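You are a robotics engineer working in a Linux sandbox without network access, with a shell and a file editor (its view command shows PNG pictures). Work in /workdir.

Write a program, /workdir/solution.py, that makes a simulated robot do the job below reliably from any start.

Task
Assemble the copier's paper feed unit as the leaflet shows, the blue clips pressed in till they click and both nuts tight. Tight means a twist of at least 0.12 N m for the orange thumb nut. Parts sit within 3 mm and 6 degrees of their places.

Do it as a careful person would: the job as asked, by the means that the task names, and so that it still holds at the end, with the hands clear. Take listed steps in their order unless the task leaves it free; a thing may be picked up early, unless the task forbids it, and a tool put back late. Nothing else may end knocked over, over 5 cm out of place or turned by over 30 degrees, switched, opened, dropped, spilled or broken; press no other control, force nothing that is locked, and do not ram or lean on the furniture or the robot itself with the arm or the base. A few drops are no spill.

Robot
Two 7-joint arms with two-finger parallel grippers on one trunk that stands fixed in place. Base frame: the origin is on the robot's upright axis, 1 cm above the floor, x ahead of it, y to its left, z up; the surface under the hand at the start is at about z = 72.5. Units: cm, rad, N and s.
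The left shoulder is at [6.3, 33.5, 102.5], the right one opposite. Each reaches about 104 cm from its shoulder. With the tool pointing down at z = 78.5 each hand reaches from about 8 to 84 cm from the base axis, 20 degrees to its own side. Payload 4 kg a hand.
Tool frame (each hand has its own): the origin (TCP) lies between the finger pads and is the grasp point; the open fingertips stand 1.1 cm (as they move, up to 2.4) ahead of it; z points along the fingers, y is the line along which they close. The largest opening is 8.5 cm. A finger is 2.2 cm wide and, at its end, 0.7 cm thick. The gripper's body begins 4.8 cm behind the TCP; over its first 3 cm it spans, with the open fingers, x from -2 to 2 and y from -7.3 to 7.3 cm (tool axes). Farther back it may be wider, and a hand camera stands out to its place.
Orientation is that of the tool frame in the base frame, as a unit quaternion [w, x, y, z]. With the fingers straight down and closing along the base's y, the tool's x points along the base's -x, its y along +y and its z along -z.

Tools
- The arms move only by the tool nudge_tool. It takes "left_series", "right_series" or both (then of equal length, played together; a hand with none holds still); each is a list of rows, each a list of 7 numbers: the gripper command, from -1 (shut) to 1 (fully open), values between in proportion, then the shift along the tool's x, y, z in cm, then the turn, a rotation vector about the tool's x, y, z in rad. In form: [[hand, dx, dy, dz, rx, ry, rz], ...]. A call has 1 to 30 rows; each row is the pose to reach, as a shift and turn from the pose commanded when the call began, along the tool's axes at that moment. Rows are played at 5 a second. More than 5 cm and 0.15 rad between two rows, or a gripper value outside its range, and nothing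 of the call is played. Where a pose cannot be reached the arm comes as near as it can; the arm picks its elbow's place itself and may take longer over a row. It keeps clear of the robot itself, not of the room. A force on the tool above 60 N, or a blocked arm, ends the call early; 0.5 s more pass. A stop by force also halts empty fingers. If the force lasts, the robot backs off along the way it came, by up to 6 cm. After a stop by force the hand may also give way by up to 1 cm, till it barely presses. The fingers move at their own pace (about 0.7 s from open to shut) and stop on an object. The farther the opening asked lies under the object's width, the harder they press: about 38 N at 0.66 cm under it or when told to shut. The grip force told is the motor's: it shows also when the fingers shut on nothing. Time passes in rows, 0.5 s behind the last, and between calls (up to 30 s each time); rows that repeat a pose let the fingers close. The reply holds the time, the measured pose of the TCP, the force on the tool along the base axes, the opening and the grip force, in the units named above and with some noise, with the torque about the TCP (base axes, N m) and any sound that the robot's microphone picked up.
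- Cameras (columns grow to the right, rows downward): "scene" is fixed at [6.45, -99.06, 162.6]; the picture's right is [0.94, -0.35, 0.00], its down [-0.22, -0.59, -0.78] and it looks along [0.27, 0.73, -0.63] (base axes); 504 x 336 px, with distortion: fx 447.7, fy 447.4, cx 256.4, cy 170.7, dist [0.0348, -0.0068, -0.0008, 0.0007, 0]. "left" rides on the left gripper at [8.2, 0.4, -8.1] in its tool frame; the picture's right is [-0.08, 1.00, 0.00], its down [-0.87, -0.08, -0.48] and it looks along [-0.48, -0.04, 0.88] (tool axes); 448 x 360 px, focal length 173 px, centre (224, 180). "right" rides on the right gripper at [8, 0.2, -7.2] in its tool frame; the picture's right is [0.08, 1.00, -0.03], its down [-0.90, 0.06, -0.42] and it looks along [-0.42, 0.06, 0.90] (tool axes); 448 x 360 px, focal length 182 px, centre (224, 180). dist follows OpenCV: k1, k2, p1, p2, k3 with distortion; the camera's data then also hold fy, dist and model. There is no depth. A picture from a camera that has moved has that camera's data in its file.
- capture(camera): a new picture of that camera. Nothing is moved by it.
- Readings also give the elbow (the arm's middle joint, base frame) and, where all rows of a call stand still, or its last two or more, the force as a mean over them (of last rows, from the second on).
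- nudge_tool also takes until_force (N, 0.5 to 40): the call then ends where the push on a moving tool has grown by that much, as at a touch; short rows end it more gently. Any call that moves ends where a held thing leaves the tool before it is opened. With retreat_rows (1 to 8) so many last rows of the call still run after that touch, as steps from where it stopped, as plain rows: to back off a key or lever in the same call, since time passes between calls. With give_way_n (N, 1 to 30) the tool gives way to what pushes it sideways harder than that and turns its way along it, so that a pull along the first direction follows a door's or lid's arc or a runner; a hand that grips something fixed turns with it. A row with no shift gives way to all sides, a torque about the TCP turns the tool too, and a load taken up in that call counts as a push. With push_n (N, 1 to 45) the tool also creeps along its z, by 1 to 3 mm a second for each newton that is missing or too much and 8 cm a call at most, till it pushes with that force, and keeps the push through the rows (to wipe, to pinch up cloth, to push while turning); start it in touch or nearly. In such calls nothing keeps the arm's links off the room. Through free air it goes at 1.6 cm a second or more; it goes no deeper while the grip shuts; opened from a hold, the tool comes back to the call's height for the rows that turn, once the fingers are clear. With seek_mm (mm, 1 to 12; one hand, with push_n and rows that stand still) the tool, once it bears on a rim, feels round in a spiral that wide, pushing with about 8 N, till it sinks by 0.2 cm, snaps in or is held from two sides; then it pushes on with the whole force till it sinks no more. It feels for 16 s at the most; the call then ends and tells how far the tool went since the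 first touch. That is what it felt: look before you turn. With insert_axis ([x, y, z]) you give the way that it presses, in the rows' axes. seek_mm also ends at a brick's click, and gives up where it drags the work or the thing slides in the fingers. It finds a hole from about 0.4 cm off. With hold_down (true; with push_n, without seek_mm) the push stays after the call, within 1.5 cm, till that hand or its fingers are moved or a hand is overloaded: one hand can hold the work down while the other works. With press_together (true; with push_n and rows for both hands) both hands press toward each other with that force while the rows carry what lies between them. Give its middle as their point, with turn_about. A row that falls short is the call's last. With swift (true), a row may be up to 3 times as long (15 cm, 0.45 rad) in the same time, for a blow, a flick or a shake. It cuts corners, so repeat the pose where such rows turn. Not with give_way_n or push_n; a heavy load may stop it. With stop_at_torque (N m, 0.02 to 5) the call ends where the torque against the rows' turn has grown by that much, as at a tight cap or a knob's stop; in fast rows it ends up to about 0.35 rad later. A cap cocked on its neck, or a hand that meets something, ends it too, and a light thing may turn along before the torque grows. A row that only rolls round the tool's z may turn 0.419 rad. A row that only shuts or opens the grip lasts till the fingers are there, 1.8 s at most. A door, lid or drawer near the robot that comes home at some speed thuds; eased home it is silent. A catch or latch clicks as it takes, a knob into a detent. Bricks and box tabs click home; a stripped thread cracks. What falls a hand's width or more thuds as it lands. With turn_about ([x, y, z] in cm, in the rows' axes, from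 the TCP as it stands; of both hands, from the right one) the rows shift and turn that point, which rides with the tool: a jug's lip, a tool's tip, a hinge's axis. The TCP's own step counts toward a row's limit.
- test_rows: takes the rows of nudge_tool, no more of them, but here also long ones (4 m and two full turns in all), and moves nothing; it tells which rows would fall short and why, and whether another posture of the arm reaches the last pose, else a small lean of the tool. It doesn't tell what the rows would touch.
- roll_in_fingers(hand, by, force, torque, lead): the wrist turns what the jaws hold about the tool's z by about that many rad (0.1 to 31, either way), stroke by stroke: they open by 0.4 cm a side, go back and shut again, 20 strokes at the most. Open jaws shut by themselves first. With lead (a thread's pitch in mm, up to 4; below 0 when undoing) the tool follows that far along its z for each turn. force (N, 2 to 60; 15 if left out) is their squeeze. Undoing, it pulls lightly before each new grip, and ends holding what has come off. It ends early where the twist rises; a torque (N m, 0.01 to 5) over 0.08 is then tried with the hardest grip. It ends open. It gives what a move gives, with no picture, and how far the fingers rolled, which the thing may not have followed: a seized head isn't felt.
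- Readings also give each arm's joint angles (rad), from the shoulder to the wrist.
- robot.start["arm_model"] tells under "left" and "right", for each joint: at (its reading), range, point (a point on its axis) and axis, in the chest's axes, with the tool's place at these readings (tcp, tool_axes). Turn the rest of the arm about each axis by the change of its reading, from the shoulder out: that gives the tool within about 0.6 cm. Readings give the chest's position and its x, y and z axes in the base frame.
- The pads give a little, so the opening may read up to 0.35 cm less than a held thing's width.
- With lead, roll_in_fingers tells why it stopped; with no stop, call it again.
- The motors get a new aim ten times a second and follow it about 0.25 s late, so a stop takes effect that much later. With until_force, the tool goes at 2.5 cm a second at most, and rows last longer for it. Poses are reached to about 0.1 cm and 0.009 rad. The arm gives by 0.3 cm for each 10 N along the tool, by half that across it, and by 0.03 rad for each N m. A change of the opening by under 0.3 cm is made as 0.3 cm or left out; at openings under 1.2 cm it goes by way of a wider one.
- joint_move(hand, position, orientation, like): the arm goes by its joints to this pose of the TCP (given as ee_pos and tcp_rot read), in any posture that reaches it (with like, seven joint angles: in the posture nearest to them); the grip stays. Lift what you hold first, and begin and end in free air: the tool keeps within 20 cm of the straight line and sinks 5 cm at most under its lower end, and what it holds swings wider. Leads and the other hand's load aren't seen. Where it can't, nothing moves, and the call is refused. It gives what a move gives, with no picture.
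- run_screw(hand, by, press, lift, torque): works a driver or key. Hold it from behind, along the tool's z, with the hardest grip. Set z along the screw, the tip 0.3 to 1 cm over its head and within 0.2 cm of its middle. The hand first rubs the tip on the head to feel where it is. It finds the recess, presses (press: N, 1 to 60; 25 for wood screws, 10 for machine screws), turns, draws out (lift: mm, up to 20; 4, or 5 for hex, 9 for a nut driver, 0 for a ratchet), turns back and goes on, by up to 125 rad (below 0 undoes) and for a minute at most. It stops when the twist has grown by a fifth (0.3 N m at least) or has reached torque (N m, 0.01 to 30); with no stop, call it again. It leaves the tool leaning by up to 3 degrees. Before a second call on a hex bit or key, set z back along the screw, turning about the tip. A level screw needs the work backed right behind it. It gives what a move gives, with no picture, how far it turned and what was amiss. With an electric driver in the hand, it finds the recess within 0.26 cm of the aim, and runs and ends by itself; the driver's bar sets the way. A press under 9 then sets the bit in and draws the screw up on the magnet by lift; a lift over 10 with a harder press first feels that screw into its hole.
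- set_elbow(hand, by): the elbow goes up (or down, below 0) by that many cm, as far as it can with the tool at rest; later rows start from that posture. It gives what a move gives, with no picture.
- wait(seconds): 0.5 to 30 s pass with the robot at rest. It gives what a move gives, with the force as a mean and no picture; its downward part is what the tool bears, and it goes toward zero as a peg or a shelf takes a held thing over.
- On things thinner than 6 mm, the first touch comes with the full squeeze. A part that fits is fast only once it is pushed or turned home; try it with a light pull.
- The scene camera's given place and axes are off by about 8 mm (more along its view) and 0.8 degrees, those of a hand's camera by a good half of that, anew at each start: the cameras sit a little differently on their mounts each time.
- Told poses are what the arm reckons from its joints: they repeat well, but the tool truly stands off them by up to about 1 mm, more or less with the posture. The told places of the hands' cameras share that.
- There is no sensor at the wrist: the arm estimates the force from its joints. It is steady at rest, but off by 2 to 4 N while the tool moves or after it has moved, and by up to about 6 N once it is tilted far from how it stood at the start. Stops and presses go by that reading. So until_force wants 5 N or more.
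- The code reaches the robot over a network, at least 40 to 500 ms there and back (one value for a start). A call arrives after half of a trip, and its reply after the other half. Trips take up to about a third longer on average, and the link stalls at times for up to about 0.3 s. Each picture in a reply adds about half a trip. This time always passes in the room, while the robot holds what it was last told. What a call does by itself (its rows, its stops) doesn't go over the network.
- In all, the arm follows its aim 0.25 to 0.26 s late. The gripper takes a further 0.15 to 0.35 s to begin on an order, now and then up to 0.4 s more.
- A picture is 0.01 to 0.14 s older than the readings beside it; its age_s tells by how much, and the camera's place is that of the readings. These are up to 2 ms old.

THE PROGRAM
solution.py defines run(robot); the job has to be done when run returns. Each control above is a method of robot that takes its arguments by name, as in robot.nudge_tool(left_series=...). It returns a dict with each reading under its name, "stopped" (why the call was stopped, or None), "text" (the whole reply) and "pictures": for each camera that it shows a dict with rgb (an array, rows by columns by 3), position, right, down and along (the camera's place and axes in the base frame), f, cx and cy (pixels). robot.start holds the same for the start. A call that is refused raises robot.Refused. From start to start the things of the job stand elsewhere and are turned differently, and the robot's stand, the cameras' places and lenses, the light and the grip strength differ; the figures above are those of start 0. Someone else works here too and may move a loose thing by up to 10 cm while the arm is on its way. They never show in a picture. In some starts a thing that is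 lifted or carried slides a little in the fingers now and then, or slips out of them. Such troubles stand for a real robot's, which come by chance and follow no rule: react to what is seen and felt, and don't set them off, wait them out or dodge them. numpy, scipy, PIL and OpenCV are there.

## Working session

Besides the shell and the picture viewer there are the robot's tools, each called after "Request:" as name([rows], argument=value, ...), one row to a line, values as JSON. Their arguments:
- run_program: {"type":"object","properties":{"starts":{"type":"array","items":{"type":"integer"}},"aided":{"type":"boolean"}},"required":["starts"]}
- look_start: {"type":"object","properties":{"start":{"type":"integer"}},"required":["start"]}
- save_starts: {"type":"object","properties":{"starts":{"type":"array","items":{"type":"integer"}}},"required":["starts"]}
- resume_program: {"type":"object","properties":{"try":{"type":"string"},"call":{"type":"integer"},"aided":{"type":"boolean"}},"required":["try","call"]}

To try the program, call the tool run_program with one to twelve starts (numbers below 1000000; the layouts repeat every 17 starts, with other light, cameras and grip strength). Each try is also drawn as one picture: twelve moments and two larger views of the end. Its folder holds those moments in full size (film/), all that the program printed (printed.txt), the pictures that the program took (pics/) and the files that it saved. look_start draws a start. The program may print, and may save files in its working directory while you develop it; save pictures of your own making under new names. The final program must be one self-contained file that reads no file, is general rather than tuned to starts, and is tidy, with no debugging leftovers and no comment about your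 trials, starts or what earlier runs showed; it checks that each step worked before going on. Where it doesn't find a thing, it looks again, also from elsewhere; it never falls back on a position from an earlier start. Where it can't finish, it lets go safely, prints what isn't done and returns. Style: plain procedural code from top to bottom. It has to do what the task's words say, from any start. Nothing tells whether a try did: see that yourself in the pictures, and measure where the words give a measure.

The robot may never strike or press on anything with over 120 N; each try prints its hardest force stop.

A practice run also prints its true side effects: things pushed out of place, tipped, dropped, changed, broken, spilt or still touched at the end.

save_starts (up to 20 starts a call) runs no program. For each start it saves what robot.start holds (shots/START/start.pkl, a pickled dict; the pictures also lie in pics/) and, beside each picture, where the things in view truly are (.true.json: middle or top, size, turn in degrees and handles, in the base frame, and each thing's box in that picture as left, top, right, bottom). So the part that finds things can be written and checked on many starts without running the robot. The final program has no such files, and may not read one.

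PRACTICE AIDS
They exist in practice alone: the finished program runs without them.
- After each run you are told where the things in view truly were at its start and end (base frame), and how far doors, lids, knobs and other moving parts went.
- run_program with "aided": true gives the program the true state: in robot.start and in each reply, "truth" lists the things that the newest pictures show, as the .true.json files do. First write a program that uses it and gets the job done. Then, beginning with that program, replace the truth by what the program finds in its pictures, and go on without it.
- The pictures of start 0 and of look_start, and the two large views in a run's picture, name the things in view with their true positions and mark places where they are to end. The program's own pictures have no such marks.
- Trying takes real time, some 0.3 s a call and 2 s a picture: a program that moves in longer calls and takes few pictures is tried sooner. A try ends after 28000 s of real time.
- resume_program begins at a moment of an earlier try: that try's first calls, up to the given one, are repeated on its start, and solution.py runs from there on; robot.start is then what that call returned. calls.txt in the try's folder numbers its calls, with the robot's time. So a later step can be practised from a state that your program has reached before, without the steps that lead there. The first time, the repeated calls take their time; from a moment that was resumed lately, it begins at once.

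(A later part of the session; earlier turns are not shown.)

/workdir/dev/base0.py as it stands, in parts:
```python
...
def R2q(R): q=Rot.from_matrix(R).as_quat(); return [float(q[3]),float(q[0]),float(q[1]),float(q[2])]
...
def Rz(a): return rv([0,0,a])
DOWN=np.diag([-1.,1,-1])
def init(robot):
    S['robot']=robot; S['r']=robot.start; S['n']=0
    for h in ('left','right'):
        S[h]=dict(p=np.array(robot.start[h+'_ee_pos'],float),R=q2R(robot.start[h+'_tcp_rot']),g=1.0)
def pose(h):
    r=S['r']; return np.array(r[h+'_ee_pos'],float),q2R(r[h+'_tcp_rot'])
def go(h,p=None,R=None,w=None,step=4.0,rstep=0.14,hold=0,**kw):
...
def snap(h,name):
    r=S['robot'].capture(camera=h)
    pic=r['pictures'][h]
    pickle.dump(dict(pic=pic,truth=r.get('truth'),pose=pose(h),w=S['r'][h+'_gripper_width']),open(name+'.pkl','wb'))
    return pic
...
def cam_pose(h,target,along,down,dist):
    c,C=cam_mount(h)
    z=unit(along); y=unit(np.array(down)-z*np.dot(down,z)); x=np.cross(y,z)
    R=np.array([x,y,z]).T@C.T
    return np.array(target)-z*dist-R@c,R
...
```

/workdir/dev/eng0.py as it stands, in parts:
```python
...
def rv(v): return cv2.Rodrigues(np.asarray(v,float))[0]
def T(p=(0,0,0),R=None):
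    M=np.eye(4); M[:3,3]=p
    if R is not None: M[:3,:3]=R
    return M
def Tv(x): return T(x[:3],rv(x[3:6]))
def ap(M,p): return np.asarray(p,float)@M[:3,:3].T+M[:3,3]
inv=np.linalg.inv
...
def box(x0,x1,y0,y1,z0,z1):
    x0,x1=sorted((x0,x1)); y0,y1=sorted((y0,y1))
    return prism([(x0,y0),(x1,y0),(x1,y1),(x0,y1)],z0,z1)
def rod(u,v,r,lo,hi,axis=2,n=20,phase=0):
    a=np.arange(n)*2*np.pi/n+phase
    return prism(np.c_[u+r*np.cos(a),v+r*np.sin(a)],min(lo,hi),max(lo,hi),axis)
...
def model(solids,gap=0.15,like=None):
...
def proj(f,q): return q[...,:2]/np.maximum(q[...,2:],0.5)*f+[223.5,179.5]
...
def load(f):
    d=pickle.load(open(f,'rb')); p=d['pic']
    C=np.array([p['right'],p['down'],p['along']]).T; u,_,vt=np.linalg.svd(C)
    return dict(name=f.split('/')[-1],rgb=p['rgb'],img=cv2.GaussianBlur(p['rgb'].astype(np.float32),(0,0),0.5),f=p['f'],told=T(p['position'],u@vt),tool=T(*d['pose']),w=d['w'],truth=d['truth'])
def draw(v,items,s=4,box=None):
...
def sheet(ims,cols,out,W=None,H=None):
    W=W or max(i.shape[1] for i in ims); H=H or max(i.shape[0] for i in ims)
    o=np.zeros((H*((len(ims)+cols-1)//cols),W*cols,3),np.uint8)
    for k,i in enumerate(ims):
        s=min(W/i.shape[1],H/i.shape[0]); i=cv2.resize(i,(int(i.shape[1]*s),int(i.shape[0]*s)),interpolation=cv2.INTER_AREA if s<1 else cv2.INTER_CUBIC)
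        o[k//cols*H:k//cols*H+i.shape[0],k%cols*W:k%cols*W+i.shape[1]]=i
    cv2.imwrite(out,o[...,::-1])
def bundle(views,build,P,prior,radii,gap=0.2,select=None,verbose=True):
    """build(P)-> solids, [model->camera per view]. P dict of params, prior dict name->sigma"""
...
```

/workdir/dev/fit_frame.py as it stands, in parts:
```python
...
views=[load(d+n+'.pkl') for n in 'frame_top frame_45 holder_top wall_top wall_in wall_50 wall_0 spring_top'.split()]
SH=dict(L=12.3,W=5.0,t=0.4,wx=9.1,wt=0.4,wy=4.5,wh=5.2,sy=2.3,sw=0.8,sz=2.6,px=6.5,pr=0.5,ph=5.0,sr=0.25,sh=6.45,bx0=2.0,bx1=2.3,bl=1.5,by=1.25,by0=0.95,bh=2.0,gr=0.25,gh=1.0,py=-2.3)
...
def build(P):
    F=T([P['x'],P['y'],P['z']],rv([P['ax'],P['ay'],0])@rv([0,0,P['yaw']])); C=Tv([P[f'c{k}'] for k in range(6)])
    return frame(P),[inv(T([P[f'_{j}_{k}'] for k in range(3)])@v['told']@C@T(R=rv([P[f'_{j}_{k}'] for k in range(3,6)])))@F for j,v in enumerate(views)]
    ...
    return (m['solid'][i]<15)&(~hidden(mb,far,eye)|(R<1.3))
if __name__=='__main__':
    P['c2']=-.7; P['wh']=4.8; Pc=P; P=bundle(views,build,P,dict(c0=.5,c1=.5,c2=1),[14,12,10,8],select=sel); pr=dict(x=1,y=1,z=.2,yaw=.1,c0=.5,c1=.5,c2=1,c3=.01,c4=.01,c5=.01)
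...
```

View /workdir/tmp/a.png

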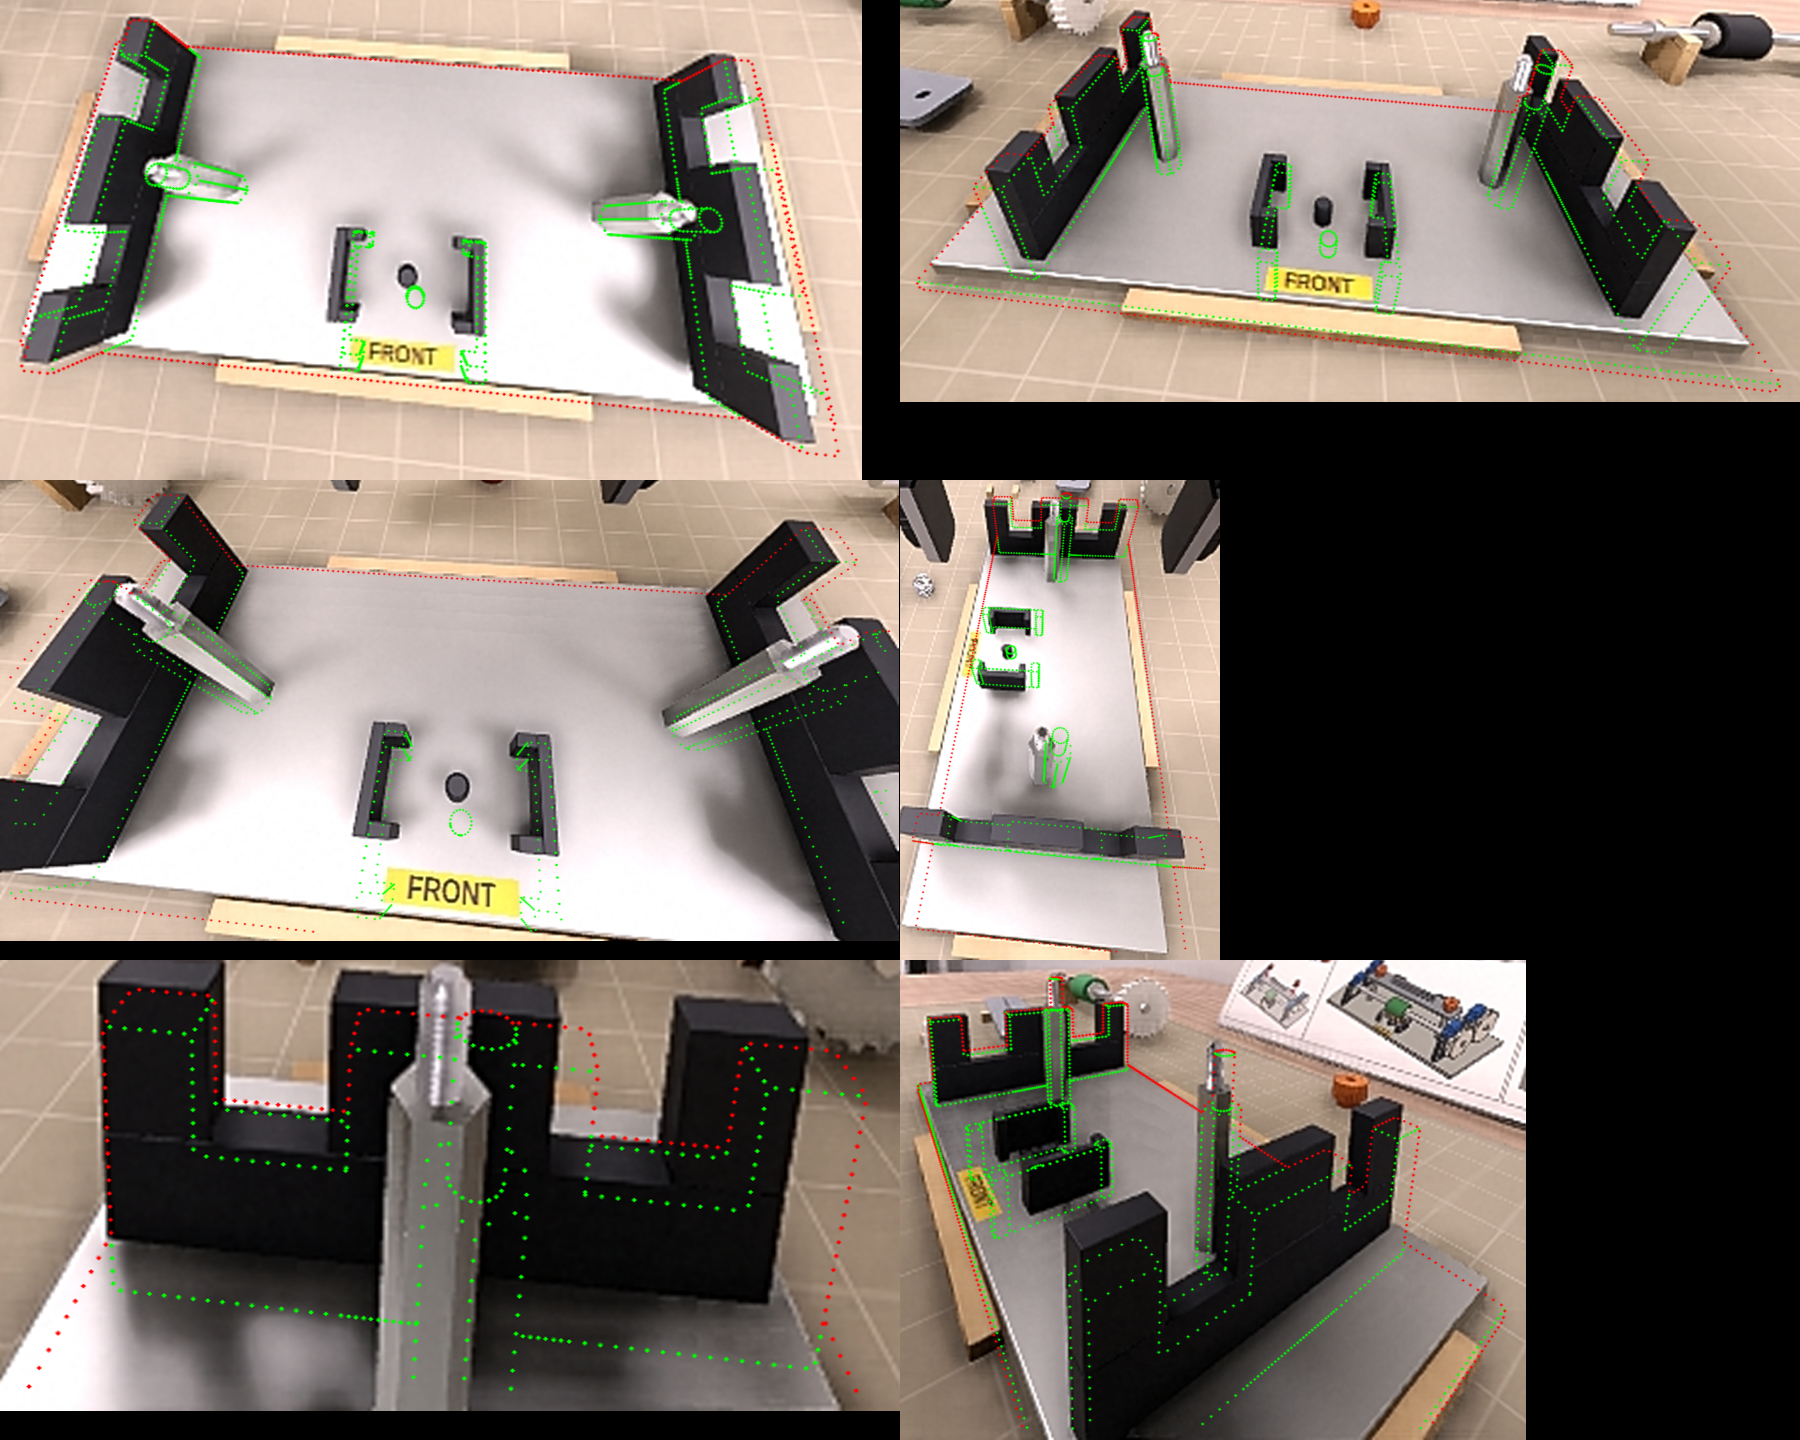

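```bash
cd /workdir/dev && python3 - <<'E'
s=open('fit_frame.py').read()
i=s.index("if __name__"); 
s=s[:i]+'''
PTS=[('frame_45',0,920,[(121,1261,'-L,-W,t'),(823,1328,'L,-W,t'),(216,1257,'-wx+wt,-wy,t'),(166,1176,'-wx-wt,-wy,wh'),(713,1304,'wx-wt,-wy,t'),(778,1228,'wx+wt,-wy,wh'),(457,1208,'0,py,gh'),(307,1063,'-px,0,sh'),(633,1083,'px,0,sh'),(307,1043,'-wx+wt,wy,wh'),(657,1066,'wx+wt,wy,wh'),(395,1246,'-bx1,py-by,t'),(515,1256,'bx1,py-by,t'),(394,1218,'-bx1,py-by,bh'),(520,1230,'bx1,py-by,bh')]),
('holder_top',896,920,[(1352,1227,'0,py,gh'),(1020,1032,'-px,0,sh'),(1742,1077,'px,0,sh'),(1081,935,'-wx+wt,wy,wh'),(1677,961,'wx-wt,wy,wh'),(1143,1011,'-wx+wt,wy,t'),(1601,1038,'wx-wt,wy,t'),(1003,1300,'-wx+wt,-wy,t'),(1248,1276,'-bx1,py-by,bh'),(1453,1294,'bx1,py-by,bh'),(1268,1162,'-bx1,py+by,bh'),(1444,1174,'bx1,py+by,bh'),(1286,1279,'-bl,py-by,bh')]),
('wall_in',0,460,[(282,713,'-wx+wt,-wy,wh'),(286,833,'-wx+wt,-wy,t'),(620,866,'-wx+wt,wy,t'),(639,729,'-wx+wt,wy,wh'),(456,700,'-px,0,sh'),(339,714,'-wx+wt,-sy-sw,wh'),(400,719,'-wx+wt,-sy+sw,wh'),(341,784,'-wx+wt,-sy-sw,sz')]),
('wall_top',896,460,[(1193,773,'wx+wt,-wy,wh'),(1519,803,'wx+wt,wy,wh'),(1319,570,'0,py,gh'),(1358,662,'px,0,sh'),(1199,880,'L,-W,t'),(1499,910,'L,W,t')])]
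if __name__=='__main__':
    names='c0 c1 c2 c3 c4 c5 L W t wx wt wy wh sy sw sz px sh gh py bx1 by bh bl'.split()
    def res(x):
        Q={**P,**dict(zip(names,x))}; _,Ms=build(Q); o=[]
        for n,ox,oy,l in PTS:
            j=[v['name'] for v in views].index(n+'.pkl')
            for X,Y,e in l: o+=list(proj(views[j]['f'],ap(Ms[j],eval(e,{},Q)))-[447.5-(X-ox)/2,229.5-(Y-oy)/2])
        return np.array(o)
    r=least_squares(res,[P[k] for k in names],loss='soft_l1'); P.update(zip(names,r.x)); print(dict(zip(names,r.x.round(3).tolist())),np.abs(r.fun).mean())
    P['bx0']=P['bx1']-.3; P['by0']=P['by']-.3
    pr=dict(x=1,y=1,z=.2,yaw=.1,c0=.5,c1=.5,c2=1,c3=.01,c4=.01,c5=.01)
    pr.update({k:0.3 for k in 'wx wt wy wh sy sw sz bx0 bx1 bl by by0 bh gr gh py'.split()}); Pc=P
    P=bundle(views,build,P,pr,[3,3,2,2,1.5],select=sel); Pc=P
    pr.update({f'_{j}_{k}':0.04 if k<3 else 0.001 for j in range(len(views)) for k in range(6)},bias=.3,df=.01,cx=1,cy=1,ax=.01,ay=.01)
    P=bundle(views,build,P,pr,[2,1.5,1.5],select=sel)
    for j,v in enumerate(views): print(v['name'],np.round([P[f'_{j}_{k}'] for k in range(6)],4))
    pickle.dump(P,open('frameP.pkl','wb'))
    S,Ms=build(P); m=model(S,0.2)
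    sheet([draw(v,[(m,M)],3,'auto') for v,M in zip(views,Ms)][2:6],2,'../tmp/a.png',800,450)
'''
open('fit_frame.py','w').write(s)
E
echo 'export OPENBLAS_NUM_THREADS=1' >> ~/.bashrc; OPENBLAS_NUM_THREADS=1 python3 fit_frame.py
```

```text
{'c0': 0.01, 'c1': 0.207, 'c2': -2.106, 'c3': 0.004, 'c4': -0.003, 'c5': -0.001, 'L': 12.364, 'W': 4.942, 't': 0.621, 'wx': 9.197, 'wt': 0.398, 'wy': 4.579, 'wh': 4.619, 'sy': 2.336, 'sw': 0.802, 'sz': 2.379, 'px': 6.597, 'sh': 6.452, 'gh': 1.322, 'py': -2.291, 'bx1': 2.312, 'by': 1.243, 'bh': 2.188, 'bl': 1.378} 0.7632440123452963
R 1.5 n 2850 med 0.12561931663740056
x=51.5077(0.002)  y=-0.4769(0.002)  z=73.0937(0.005)  yaw=-1.4641(0.000)  c0=-0.0155(0.004)  c1=0.1630(0.005)  c2=-2.1454(0.004)  c3=0.0021(0.000)  c4=-0.0041(0.000)  c5=-0.0037(0.000)  wx=9.2110(0.002)  wt=0.3759(0.002)  wy=4.6260(0.002)  wh=4.6534(0.005)  sy=2.3273(0.002)  sw=0.8331(0.002)  sz=2.3289(0.007)  bx0=1.9932(0.005)  bx1=2.3178(0.003)  bl=1.4672(0.008)  by=1.2486(0.003)  by0=0.9279(0.004)  bh=2.2260(0.007)  gr=0.3251(0.003)  gh=1.3210(0.016)  py=-2.3213(0.003)
R 1.5 n 3046 med 0.09573093621165872
x=51.5161(0.023)  y=-0.4594(0.023)  z=73.0919(0.040)  yaw=-1.4623(0.001)  c0=0.0027(0.025)  c1=0.1878(0.036)  c2=-2.1364(0.036)  c3=0.0027(0.001)  c4=-0.0036(0.001)  c5=-0.0061(0.001)  wx=9.2139(0.018)  wt=0.3816(0.002)  wy=4.6373(0.010)  wh=4.6638(0.010)  sy=2.3307(0.005)  sw=0.8295(0.003)  sz=2.3322(0.008)  bx0=1.9894(0.007)  bx1=2.3249(0.006)  bl=1.4672(0.005)  by=1.2533(0.004)  by0=0.9230(0.005)  bh=2.2361(0.008)  gr=0.3279(0.004)  gh=1.3461(0.015)  py=-2.3238(0.006)  bias=0.0934(0.032)  df=-0.0002(0.001)  cx=0.0086(0.116)  cy=0.0544(0.197)  ax=-0.0016(0.001)  ay=-0.0003(0.001)
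frame_top.pkl [ 0.0002  0.0119 -0.0113  0.0003  0.0001 -0.0003]
frame_45.pkl [-0.0158  0.0136  0.003  -0.      0.0001 -0.0007]
holder_top.pkl [-0.007   0.0007  0.0138  0.0002  0.0002  0.0009]
wall_top.pkl [ 0.0079  0.0118 -0.0184 -0.0004 -0.0001  0.0001]
wall_in.pkl [ 0.0038 -0.0071 -0.0197  0.0002  0.     -0.0002]
wall_50.pkl [ 0.0121 -0.0084  0.0256 -0.0002 -0.0002  0.    ]
wall_0.pkl [ 0.009  -0.0117  0.0121 -0.0003 -0.0002  0.0002]
spring_top.pkl [-0.0101 -0.0109 -0.005   0.0002  0.0001  0.    ]
```

View /workdir/tmp/a.png

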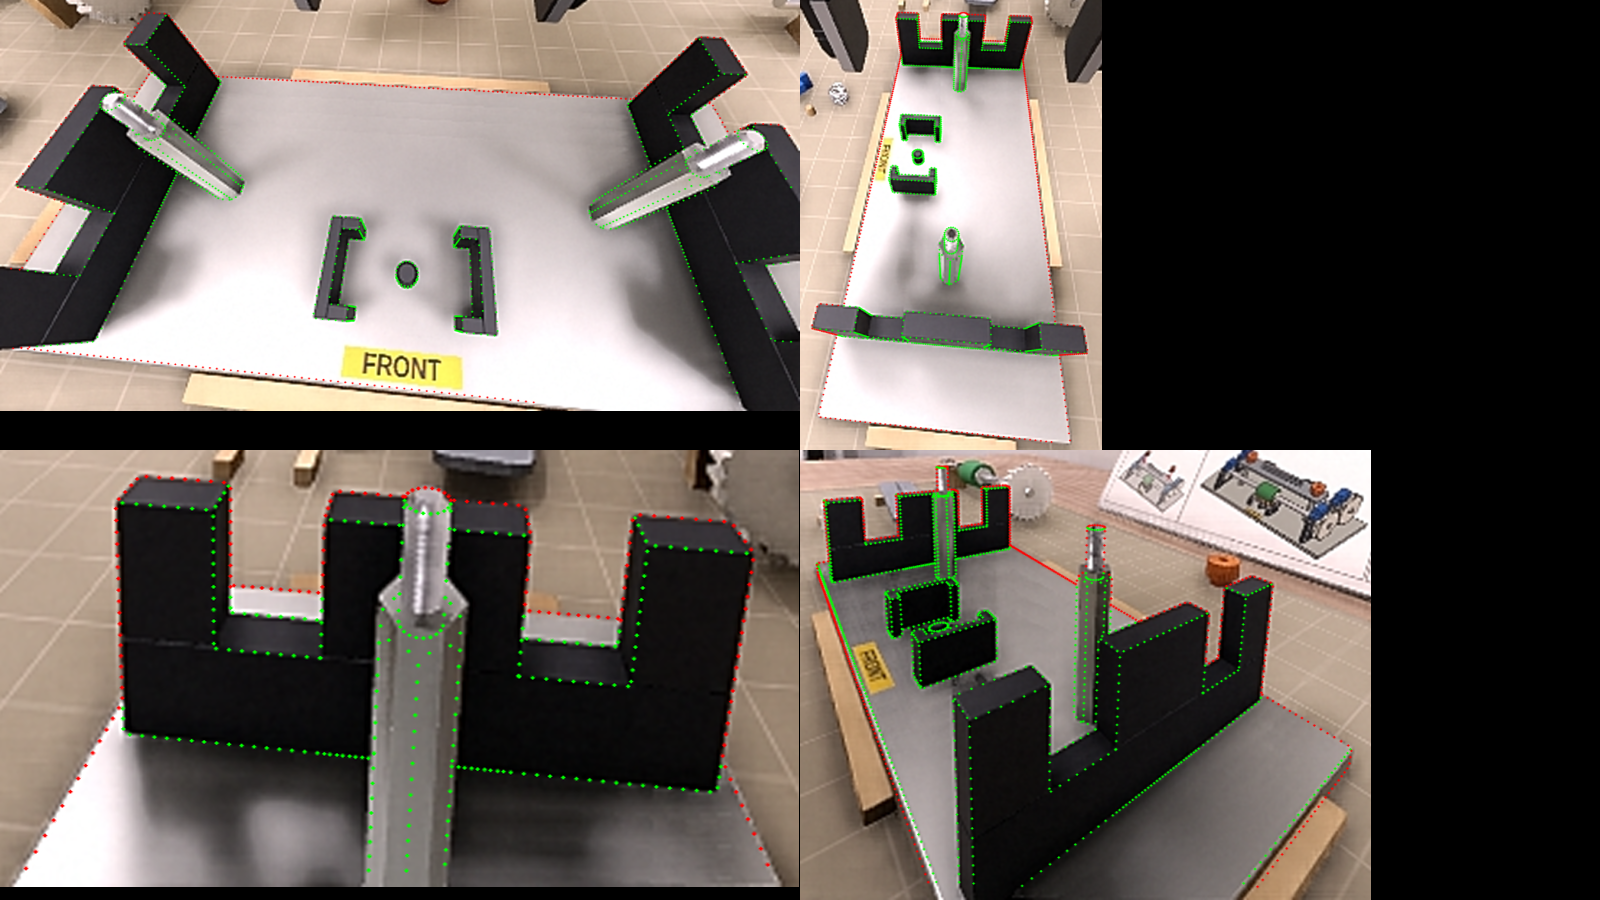

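```bash
cd /workdir/dev && export OPENBLAS_NUM_THREADS=1 && cat > fit_parts.py <<'E'
from eng0 import *
import fit_frame as ff
d='../runs/004_start0/'
PF=pickle.load(open('frameP.pkl','rb')); C=Tv([PF[f'c{k}'] for k in range(6)])
P=bundle(ff.views,ff.build,PF,{k:.3 for k in 'L W t px pr ph sr sh'.split()},[3,2,2,1.5,1.5],select=lambda m,i,*a:m['solid'][i]>=15)
ims=[]
def fit(names,shape,SH,pos,R,fixed=(),radii=(3,2,2,1.5,1.5,1.2),gap=0.08,sc=8,tilt=0.003):
    views=[load(d+n+'.pkl') for n in names.split()]
    def build(P):
        F=T([P['x'],P['y'],P['z']],rv([P['ax'],P['ay'],P['az']])@R)
        return shape(type('G',(),P)),[inv(T([P[f'_{j}_{k}'] for k in range(3)])@v['told']@C)@F for j,v in enumerate(views)]
    P=dict(SH,x=pos[0],y=pos[1],z=pos[2],ax=0,ay=0,az=0,bias=0.09,**{f'_{j}_{k}':0 for j in range(len(views)) for k in range(3)})
    pr=dict(x=.3,y=.3,z=.1,ax=tilt,ay=tilt,az=.05,**{f'_{j}_{k}':.03 for j in range(len(views)) for k in range(3)})
    P=bundle(views,build,P,pr,[5,4,3],gap,verbose=False)
    pr.update({k:.1 for k in SH if k not in fixed})
    P=bundle(views,build,P,pr,radii,gap)
    S,Ms=build(P); m=model(S,gap)
    ims.extend(draw(v,[(m,M)],sc,'auto') for v,M in zip(views,Ms))
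def bearing(g):
    S=[]
    for a in (-1,1):
        S+=[box(-g.gx-.01,g.gx+.01,a*g.u,a*g.by,-g.h,g.h),box(a*g.gx,a*g.X,-g.Y,g.Y,-g.h,g.uz)]+[box(a*g.gx,a*g.X,b*g.u,b*g.Y,g.uz-.01,g.h) for b in (-1,1)]
    return S+[box(-g.gx-.01,g.gx+.01,-g.u-.01,g.u+.01,-g.h,g.uz)]
fit('bear_135 bear_90 bear_lo90 bear_top',bearing,dict(X=.74,Y=1.06,h=.87,gx=.45,by=.77,u=.43,uz=0.),[38.2,-32,74],rv([0,0,np.radians(-6)]))
def clip(g): return [box(-g.X,g.X,-g.Y,g.Y,g.z0,g.z1),box(-g.hx,g.hx,-g.hy,g.hy,g.z1-.01,g.h),box(-g.qx,g.qx,-g.qy,g.qy,-g.h,g.z0+.01)]
fit('clip_135 clip_90 clip_45 clip_top',clip,dict(X=.68,Y=1.46,h=.95,z0=-.45,z1=-.1,hx=.55,hy=.8,qx=.38,qy=.75),[42.2,-34.9,73.8],rv([0,0,np.radians(-105)])@rv([0,np.radians(96),0]),tilt=0.02)
def nut(g): return [rod(0,0,g.r,g.z0,g.h,n=32),rod(0,0,g.r2,-g.h,g.z0+.01),rod(0,0,g.r3,0,g.h+.01)]
fit('nut_top bear_lo90',nut,dict(r=.95,h=.75,z0=-.3,r2=.65,r3=.26),[40,-20.9,73.85],np.eye(3),fixed=['h'])
def pad(g): return [box(-g.X,g.X,-g.Y,g.Y,-g.h,g.z0),box(-g.X2,g.X2,-g.Y2,g.Y2,g.z0-.01,g.h)]
fit('pad_lo wall_top',pad,dict(X=1.94,Y=.87,h=.3,z0=.15,X2=1.75,Y2=.8),[41.3,-5.4,74.2],rv([0,0,np.radians(-84)]))
sheet(ims,4,'../tmp/a.png',400,340); ims.clear()
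def shaft(g):
    r=lambda r,a,b: rod(0,0,r,a,b,0,n=24)
    return [r(g.r,-g.L,g.L),r(g.gr,g.g0,g.g1)]+[s for a in (-1,1) for s in (r(g.cr,g.m+a*g.c0,g.m+a*g.c1),r(g.rr,g.m+a*g.r0,g.m+a*g.r1),r(g.hr,g.m+a*(g.r0-g.hh),g.m+a*(g.r1+g.hh)))]
fit('shaft_top shaft_lo shaft_gear wall_0',shaft,dict(r=.35,L=10.9,gr=2.2,g0=10.1,g1=10.6,m=-.4,cr=.55,c0=8.0,c1=8.3,rr=1.2,r0=3.0,r1=5.2,hr=.8,hh=.15),[63.5,-25.7,75.8],rv([0,0,np.radians(-84)]),gap=.15,sc=4,radii=(4,3,3,2,2,1.5,1.5))
sheet(ims,2,'../tmp/b.png',900,260)
E
python3 fit_parts.py
```

```text
R 1.5 n 3517 med 0.318685507240019
L=12.3748(0.003)  W=5.0082(0.001)  t=0.5486(0.003)  px=6.5986(0.003)  pr=0.4948(0.003)  ph=5.2792(0.005)  sr=0.2350(0.002)  sh=6.4303(0.005)
R 1.2 n 1147 med 0.182717865500698
x=38.1126(0.016)  y=-31.9810(0.024)  z=73.9469(0.026)  ax=0.0006(0.002)  ay=-0.0003(0.002)  az=0.0037(0.001)  X=0.7291(0.003)  Y=1.0695(0.005)  h=0.8650(0.005)  gx=0.4529(0.003)  by=0.7871(0.004)  u=0.4318(0.003)  uz=0.0871(0.011)
R 1.2 n 985 med 0.15544343045169468
x=42.1696(0.015)  y=-34.7819(0.021)  z=73.6707(0.027)  ax=-0.0101(0.004)  ay=0.0058(0.003)  az=-0.0033(0.002)  X=0.6595(0.005)  Y=1.4581(0.006)  h=0.9265(0.004)  z0=-0.4014(0.005)  z1=-0.0514(0.004)  hx=0.5547(0.005)  hy=0.8494(0.004)  qx=0.3425(0.008)  qy=0.7534(0.006)
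R 1.2 n 311 med 0.18610704769984007
x=40.0222(0.024)  y=-20.9093(0.030)  z=73.8171(0.028)  ax=0.0014(0.003)  ay=-0.0016(0.003)  az=0.0126(0.039)  r=0.9562(0.005)  z0=-0.2413(0.013)  r2=0.6373(0.023)  r3=0.2721(0.006)
R 1.2 n 593 med 0.12534801847167742
x=41.3735(0.026)  y=-5.4710(0.022)  z=74.1643(0.027)  ax=-0.0006(0.002)  ay=-0.0051(0.003)  az=0.0032(0.003)  X=1.9154(0.006)  Y=0.8595(0.011)  h=0.2840(0.004)  z0=0.1858(0.006)  X2=1.7520(0.006)  Y2=0.7746(0.007)
R 1.5 n 1987 med 0.19879220768503125
x=63.4843(0.018)  y=-25.7185(0.022)  z=75.8677(0.017)  ax=-0.0017(0.000)  ay=-0.0014(0.003)  az=0.0030(0.000)  r=0.3812(0.002)  L=10.8174(0.019)  gr=2.2856(0.005)  g0=9.9637(0.021)  g1=10.4748(0.021)  m=-0.4109(0.017)  cr=0.6283(0.006)  c0=8.0465(0.011)  c1=8.0478(0.012)  rr=1.2536(0.003)  r0=2.9914(0.006)  r1=5.1675(0.008)  hr=0.7760(0.008)  hh=0.0893(0.008)
```

View /workdir/tmp/a.png

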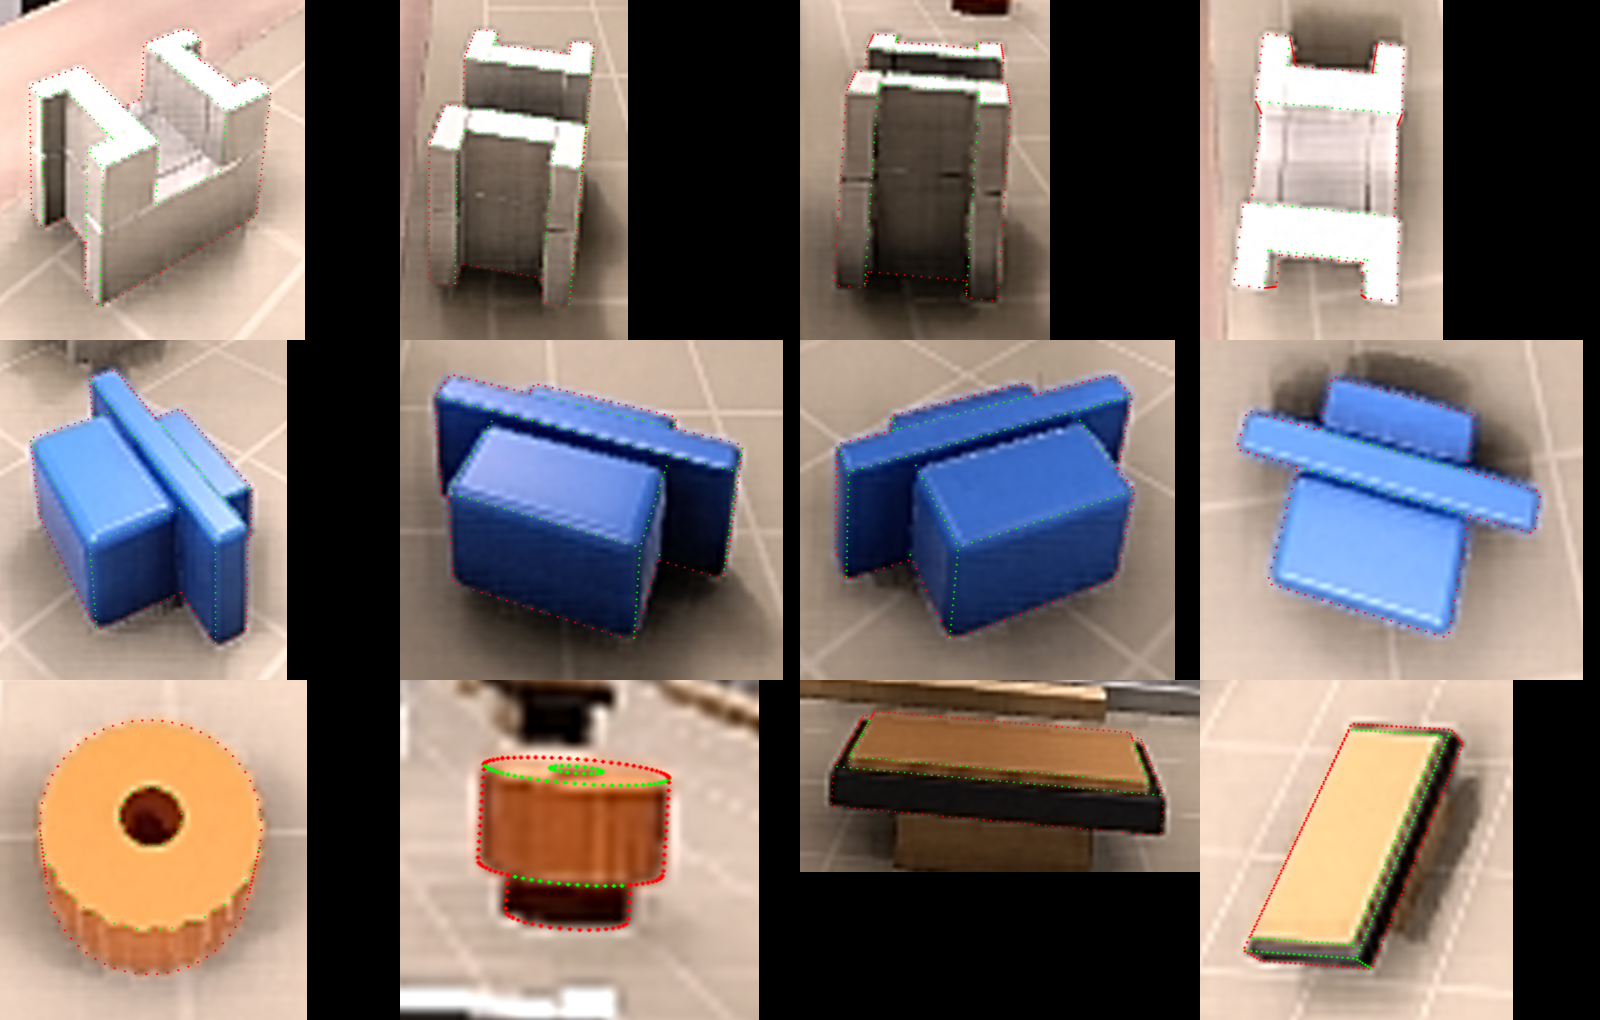

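View /workdir/tmp/b.png

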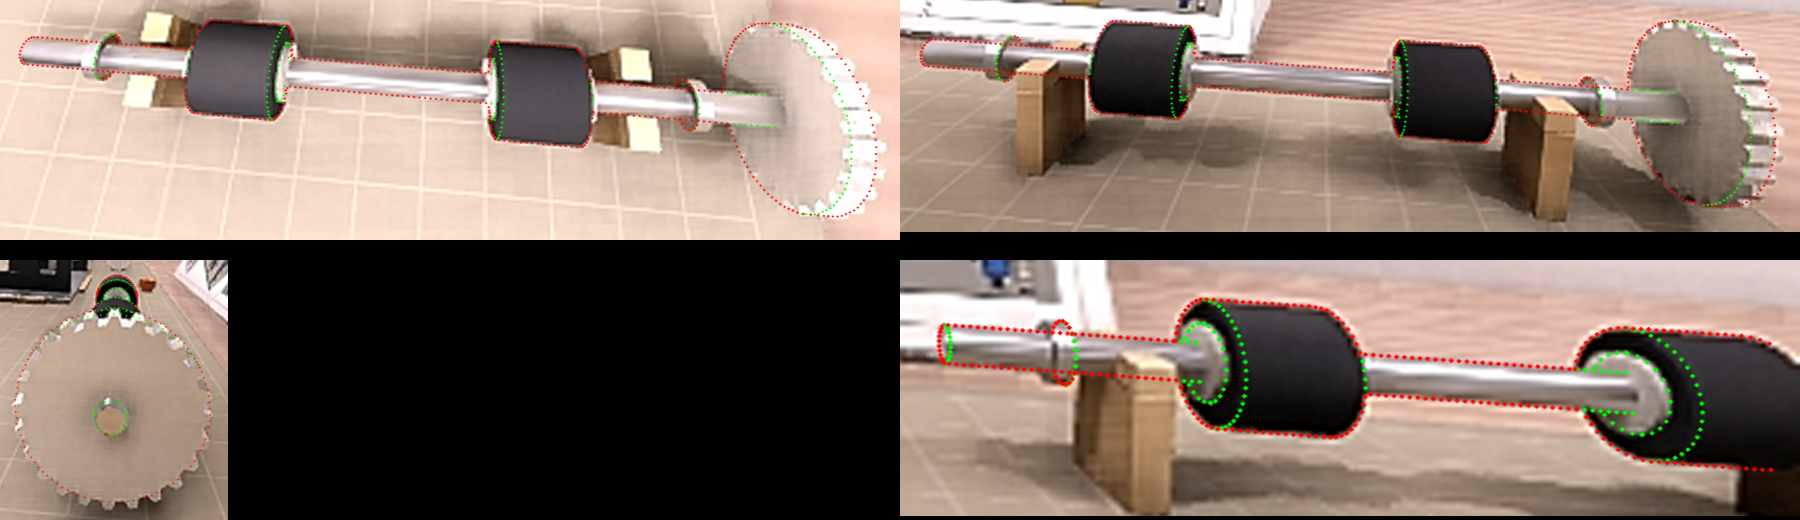

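```bash
cd /workdir
cat > dev/e3.py <<'E'
def mv(h,p,R,**kw):
    S[h]['p'],S[h]['R']=pose(h); r=go(h,p,R,**kw); q,Q=pose(h)
    print('mv',np.round(p,2),'err',(q-p).round(2),Rot.from_matrix(Q@R.T).as_rotvec().round(3),r[h+'_wrist_force'],r['stopped'],r['clock'])
    return r
def brief(r): return {k:v for k,v in r.items() if k not in S['robot'].start and k!='truth'}
def run(robot):
    init(robot)
    go('left',[45,45,105])
    h='right'
    mv(h,[52,-27,84],DOWN)
    for w in (8.5,6,4,3,2,1.5,0):
        r=go(h,w=w); print(w,r['right_gripper_width'],r['clock']); snap(h,f'g{w}')
    p=np.array([54,-29,78.]); mv(h,p,DOWN)
    for k in range(2): mv(h,p,DOWN)
    for d in ([.03,0,0],[.03,0,0],[-.05,0,0],[0,.05,0],[0,-.05,0],[0,0,-1],[0,0,-1],[0.05,0,-.3],[0,0,0]):
        p=p+d; mv(h,p,DOWN)
    print(robot.wait(seconds=2)['right_ee_pos'])
    r=mv(h,p+[0,0,1],DOWN)
    r=mv(h,p+[0,0,-1],DOWN,step=0.1,until_force=5); print(brief(r))
    r=robot.wait(seconds=1); print(r['right_ee_pos'],r['right_wrist_force'],brief(r))
    mv(h,[54,-29,85],DOWN)
    r=robot.test_rows(right_series=[[0,0,0,0,0,0,2.0],[0,0,0,0,0,0,4.0],[0,0,0,0,0,0,-2.0]]); print(r)
    r=robot.test_rows(right_series=[[0,-10,0,0,0,0,0],[0,-50,0,0,0,0,0]]); print(r)
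    r=robot.test_rows(right_series=[[0,5,0,0,0,0,0]]); print(r)
    r=robot.test_rows(right_series=[[0,15,0,0,0,-1,0]]); print(r)
    go(h,w=2)
    mv(h,[45,-2,92],DOWN)
    p,R=cam_pose('left',[45,-2,96],[0,-1,-.8],[0,-1,0],22); mv('left',p,R); snap('left','o1')
    p,R=cam_pose('left',[45,-2,96],[0,-1,-.1],[0,-1,0.5],26); mv('left',p,R); snap('left','o2')
    r=mv(h,[45,-6,92],Rz(-1.57)@DOWN); print(brief(r)); snap('left','o3')
    r=robot.joint_move(hand=h,position=[45,-6,92],orientation=R2q(Rz(-1.57)@DOWN)); S['r']=r; print(brief(r),r['right_joint angles'],r['clock']); snap('left','o4')
E
cat dev/base0.py dev/e3.py > solution.py
```

```text
(no output)
```

Request:
run_program(starts=[0])

```text
start 0: the program ran to its end; ended at 48 s after 47 calls; force stops 0; side effects: none; picture: runs/006_start0/film.png
truly, at the start (base frame, cm): pad spring middle [42.1, 3.9, 73.7], turned 156.0 degrees; cork separation pad middle [41.3, -5.4, 74.2], turned -84.0 degrees; white bearing middle [34.9, -2.3, 74.0], turned 171.0 degrees; white bearing middle [46.3, 20.3, 74.0], turned -160.0 degrees; white bearing middle [37.6, -9.5, 74.0], turned -149.0 degrees; white bearing middle [38.2, -32.0, 74.0], turned -6.0 degrees; green pick roller shaft middle [57.8, 26.0, 75.8], turned -84.0 degrees; black transport roller shaft middle [63.5, -25.7, 75.8], turned -84.0 degrees; paper guide middle [51.1, 25.0, 74.6], turned -91.0 degrees; blue bearing clip middle [32.9, 12.5, 73.8], turned 41.0 degrees; blue bearing clip middle [38.3, 4.0, 73.8], turned 144.0 degrees; blue bearing clip middle [42.2, -34.9, 73.8], turned -105.0 degrees; orange thumb nut middle [58.5, 5.8, 73.8], turned 35.0 degrees; orange thumb nut middle [40.0, -20.9, 73.8], turned -166.0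 degrees; feed unit frame middle [51.5, -0.4, 76.4], turned -84.0 degrees; feed unit job board middle [50.1, -0.6, 74.3], turned -84.0 degrees
truly, at the end (base frame, cm): pad spring middle [42.1, 3.9, 73.7], turned 156.0 degrees; cork separation pad middle [41.3, -5.4, 74.2], turned -84.0 degrees; white bearing middle [34.9, -2.3, 74.0], turned 171.0 degrees; white bearing middle [46.3, 20.3, 74.0], turned -160.0 degrees; white bearing middle [37.6, -9.5, 74.0], turned -149.0 degrees; white bearing middle [38.2, -32.0, 74.0], turned -6.0 degrees; green pick roller shaft middle [57.8, 26.0, 75.8], turned -84.0 degrees; black transport roller shaft middle [63.5, -25.7, 75.8], turned -84.0 degrees; paper guide middle [51.1, 25.0, 74.6], turned -91.0 degrees; blue bearing clip middle [32.9, 12.5, 73.8], turned 41.0 degrees; blue bearing clip middle [33.2, 28.7, 73.8], turned -97.0 degrees; blue bearing clip middle [38.3, 4.0, 73.8], turned 144.0 degrees; blue bearing clip middle [42.2, -34.9, 73.8], turned -105.0 degrees; orange thumb nut middle [58.5, 5.8, 73.8], turned 35.0 degrees; orange thumb nut middle [40.0, -20.9, 73.8], turned -166.0 degrees; feed unit frame middle [51.5, -0.4, 76.4], turned -84.0 degrees
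 [-0.002 -0.002  0.   ] [0.0, 0.0, 0.4] None 27.7
mv [ 54.06 -29.    74.7 ] err [-0.04  0.05  0.8 ] [0. 0. 0.] [-0.2, -0.6, 0.4] stopped in row 17 (right hand): the force on the tool changed by as much as was asked; the commanded pose now lies on the row's line, as far along as the tool got 31.8
{"right joints allow a turn about the tool's z of": [6.283, -0.873], 'stopped in row 17 (right hand)': "the force on the tool changed by as much as was asked; the commanded pose now lies on the row's line, as far along as the tool got"}
[54.03, -28.96, 75.5] [-0.2, -0.5, 0.0] {'left_mean force': [1.47, 0.68, 0.27], 'right_mean force': [-0.22, -0.52, 0.07]}
mv [ 54 -29  85] err [ 0.01 -0.02  0.07] [ 0.    -0.002 -0.002] [1.4, -0.3, -0.3] None 34.8
{'stopped': None, 'text': 'right hand would fall short: row 3 (row 3: joint 6, 7 at its end (1 is at the shoulder); short by 0.0 cm and 0.942 rad; another posture of the arm reaches the last pose)', 'right hand would fall short': 'row 3 (row 3: joint 6, 7 at its end (1 is at the shoulder); short by 0.0 cm and 0.942 rad; another posture of the arm reaches the last pose)', 'pictures': {}}
{'stopped': None, 'text': 'right hand would fall short: row 2 (row 2: joint 7 at its end (1 is at the shoulder); short by 25.9 cm and 0.0 rad; no clear posture reaches the last pose from here)', 'right hand would fall short': 'row 2 (row 2: joint 7 at its end (1 is at the shoulder); short by 25.9 cm and 0.0 rad; no clear posture reaches the last pose from here)', 'pictures': {}}
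{'stopped': None, 'text': 'every row is in reach', 'every row is in reach': '', 'pictures': {}}
{'stopped': None, 'text': 'right hand would fall short: row 1 (row 1: joint 4 at its end (1 is at the shoulder); short by 6.2 cm and 0.401 rad; no clear posture reaches the last pose from here)', 'right hand would fall short': 'row 1 (row 1: joint 4 at its end (1 is at the shoulder); short by 6.2 cm and 0.401 rad; no clear posture reaches the last pose from here)', 'pictures': {}}
mv [45 -2 92] err [ 0.01 -0.04  0.03] [-0.006 -0.002 -0.002] [0.3, -1.0, -0.2] None 38.9
mv [ 45.42   4.44 105.38] err [-0.01 -0.04 -0.03] [-0.003  0.005  0.001] [0.6, -1.2, -1.7] None 41.9
mv [ 45.42  12.49 100.77] err [0.02 0.06 0.05] [ 0.001 -0.004  0.003] [0.2, -2.8, -0.1] None 43.8
mv [45 -6 92] err [ 0.   -0.03 -0.02] [0.001 0.004 0.001] [0.3, -0.1, -0.3] None 47.1
{"right joints allow a turn about the tool's z of": [4.887, -2.967]}
{} [0.335, 0.552, -0.41, 1.59, 0.239, 1.052, 0.764] 48.2
```

```bash
cd /workdir && d=$(ls -d runs/* | tail -1); cat $d/printed.txt | cut -c1-900
```

```text
mv [ 52 -27  84] err [-0.04 -0.02 -0.03] [0.    0.002 0.   ] [-0.5, 0.3, -0.2] None 3.1
8.5 8.51 3.9
6 6.04 5.8
4 4.05 7.5
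3 3.0 9.0
2 1.99 10.5
1.5 1.52 11.9
0 0.0 13.6
mv [ 54. -29.  78.] err [ 0.04  0.02 -0.07] [0.    0.002 0.   ] [-0.4, 0.3, -0.3] None 14.9
mv [ 54. -29.  78.] err [ 0.04 -0.03  0.06] [0. 0. 0.] [-0.2, 0.3, 0.1] None 15.8
mv [ 54. -29.  78.] err [-0.08  0.   -0.05] [0. 0. 0.] [-0.2, 0.2, 0.2] None 16.6
mv [ 54.03 -29.    78.  ] err [ 0.01 -0.05  0.09] [0. 0. 0.] [-0.3, 0.8, -0.4] None 17.5
mv [ 54.06 -29.    78.  ] err [ 0.01  0.07 -0.04] [0. 0. 0.] [-0.5, 0.8, 0.3] None 18.3
mv [ 54.01 -29.    78.  ] err [ 0.01 -0.05 -0.04] [0. 0. 0.] [-0.2, 0.7, 0.2] None 19.2
mv [ 54.01 -28.95  78.  ] err [-0.04  0.06 -0.03] [0. 0. 0.] [-0.5, 0.6, -0.1] None 20.0
mv [ 54.01 -29.    78.  ] err [ 0.03 -0.03  0.1 ] [0. 0. 0.] [-0.7, 0.8, -1.0] None 20.9
mv [ 54.01 -29.    77.  ] err [-0.01 -0.02 -0.02] [0. 0. 0.] [-0.3, 0.7, 0.0] None 21.7
mv [ 54.01 -29.    76.  ] err [ 0.01  0.05 -0.01] [0. 0. 0.] [1.1, -0.6, 1.1] None 22.5
mv [ 54.06 -29.    75.7 ] err [-0.06 -0.03 -0.03] [0. 0. 0.] [0.2, -1.0, 0.4] None 23.4
mv [ 54.06 -29.    75.7 ] err [ 0.02 -0.03 -0.03] [0. 0. 0.] [0.5, -0.8, 0.7] None 24.2
[54.08, -29.04, 75.68]
mv [ 54.06 -29.    76.7 ] err [0.07 0.03 0.05] [-0.002 -0.002  0.   ] [0.0, 0.0, 0.4] None 27.7
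mv [ 54.06 -29.    74.7 ] err [-0.04  0.05  0.8 ] [0. 0. 0.] [-0.2, -0.6, 0.4] stopped in row 17 (right hand): the force on the tool changed by as much as was asked; the commanded pose now lies on the row's line, as far along as the tool got 31.8
{"right joints allow a turn about the tool's z of": [6.283, -0.873], 'stopped in row 17 (right hand)': "the force on the tool changed by as much as was asked; the commanded pose now lies on the row's line, as far along as the tool got"}
[54.03, -28.96, 75.5] [-0.2, -0.5, 0.0] {'left_mean force': [1.47, 0.68, 0.27], 'right_mean force': [-0.22, -0.52, 0.07]}
mv [ 54 -29  85] err [ 0.01 -0.02  0.07] [ 0.    -0.002 -0.002] [1.4, -0.3, -0.3] None 34.8
{'stopped': None, 'text': 'right hand would fall short: row 3 (row 3: joint 6, 7 at its end (1 is at the shoulder); short by 0.0 cm and 0.942 rad; another posture of the arm reaches the last pose)', 'right hand would fall short': 'row 3 (row 3: joint 6, 7 at its end (1 is at the shoulder); short by 0.0 cm and 0.942 rad; another posture of the arm reaches the last pose)', 'pictures': {}}
{'stopped': None, 'text': 'right hand would fall short: row 2 (row 2: joint 7 at its end (1 is at the shoulder); short by 25.9 cm and 0.0 rad; no clear posture reaches the last pose from here)', 'right hand would fall short': 'row 2 (row 2: joint 7 at its end (1 is at the shoulder); short by 25.9 cm and 0.0 rad; no clear posture reaches the last pose from here)', 'pictures': {}}
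{'stopped': None, 'text': 'every row is in reach', 'every row is in reach': '', 'pictures': {}}
{'stopped': None, 'text': 'right hand would fall short: row 1 (row 1: joint 4 at its end (1 is at the shoulder); short by 6.2 cm and 0.401 rad; no clear posture reaches the last pose from here)', 'right hand would fall short': 'row 1 (row 1: joint 4 at its end (1 is at the shoulder); short by 6.2 cm and 0.401 rad; no clear posture reaches the last pose from here)', 'pictures': {}}
mv [45 -2 92] err [ 0.01 -0.04  0.03] [-0.006 -0.002 -0.002] [0.3, -1.0, -0.2] None 38.9
mv [ 45.42   4.44 105.38] err [-0.01 -0.04 -0.03] [-0.003  0.005  0.001] [0.6, -1.2, -1.7] None 41.9
mv [ 45.42  12.49 100.77] err [0.02 0.06 0.05] [ 0.001 -0.004  0.003] [0.2, -2.8, -0.1] None 43.8
mv [45 -6 92] err [ 0.   -0.03 -0.02] [0.001 0.004 0.001] [0.3, -0.1, -0.3] None 47.1
{"right joints allow a turn about the tool's z of": [4.887, -2.967]}
{} [0.335, 0.552, -0.41, 1.59, 0.239, 1.052, 0.764] 48.2
```

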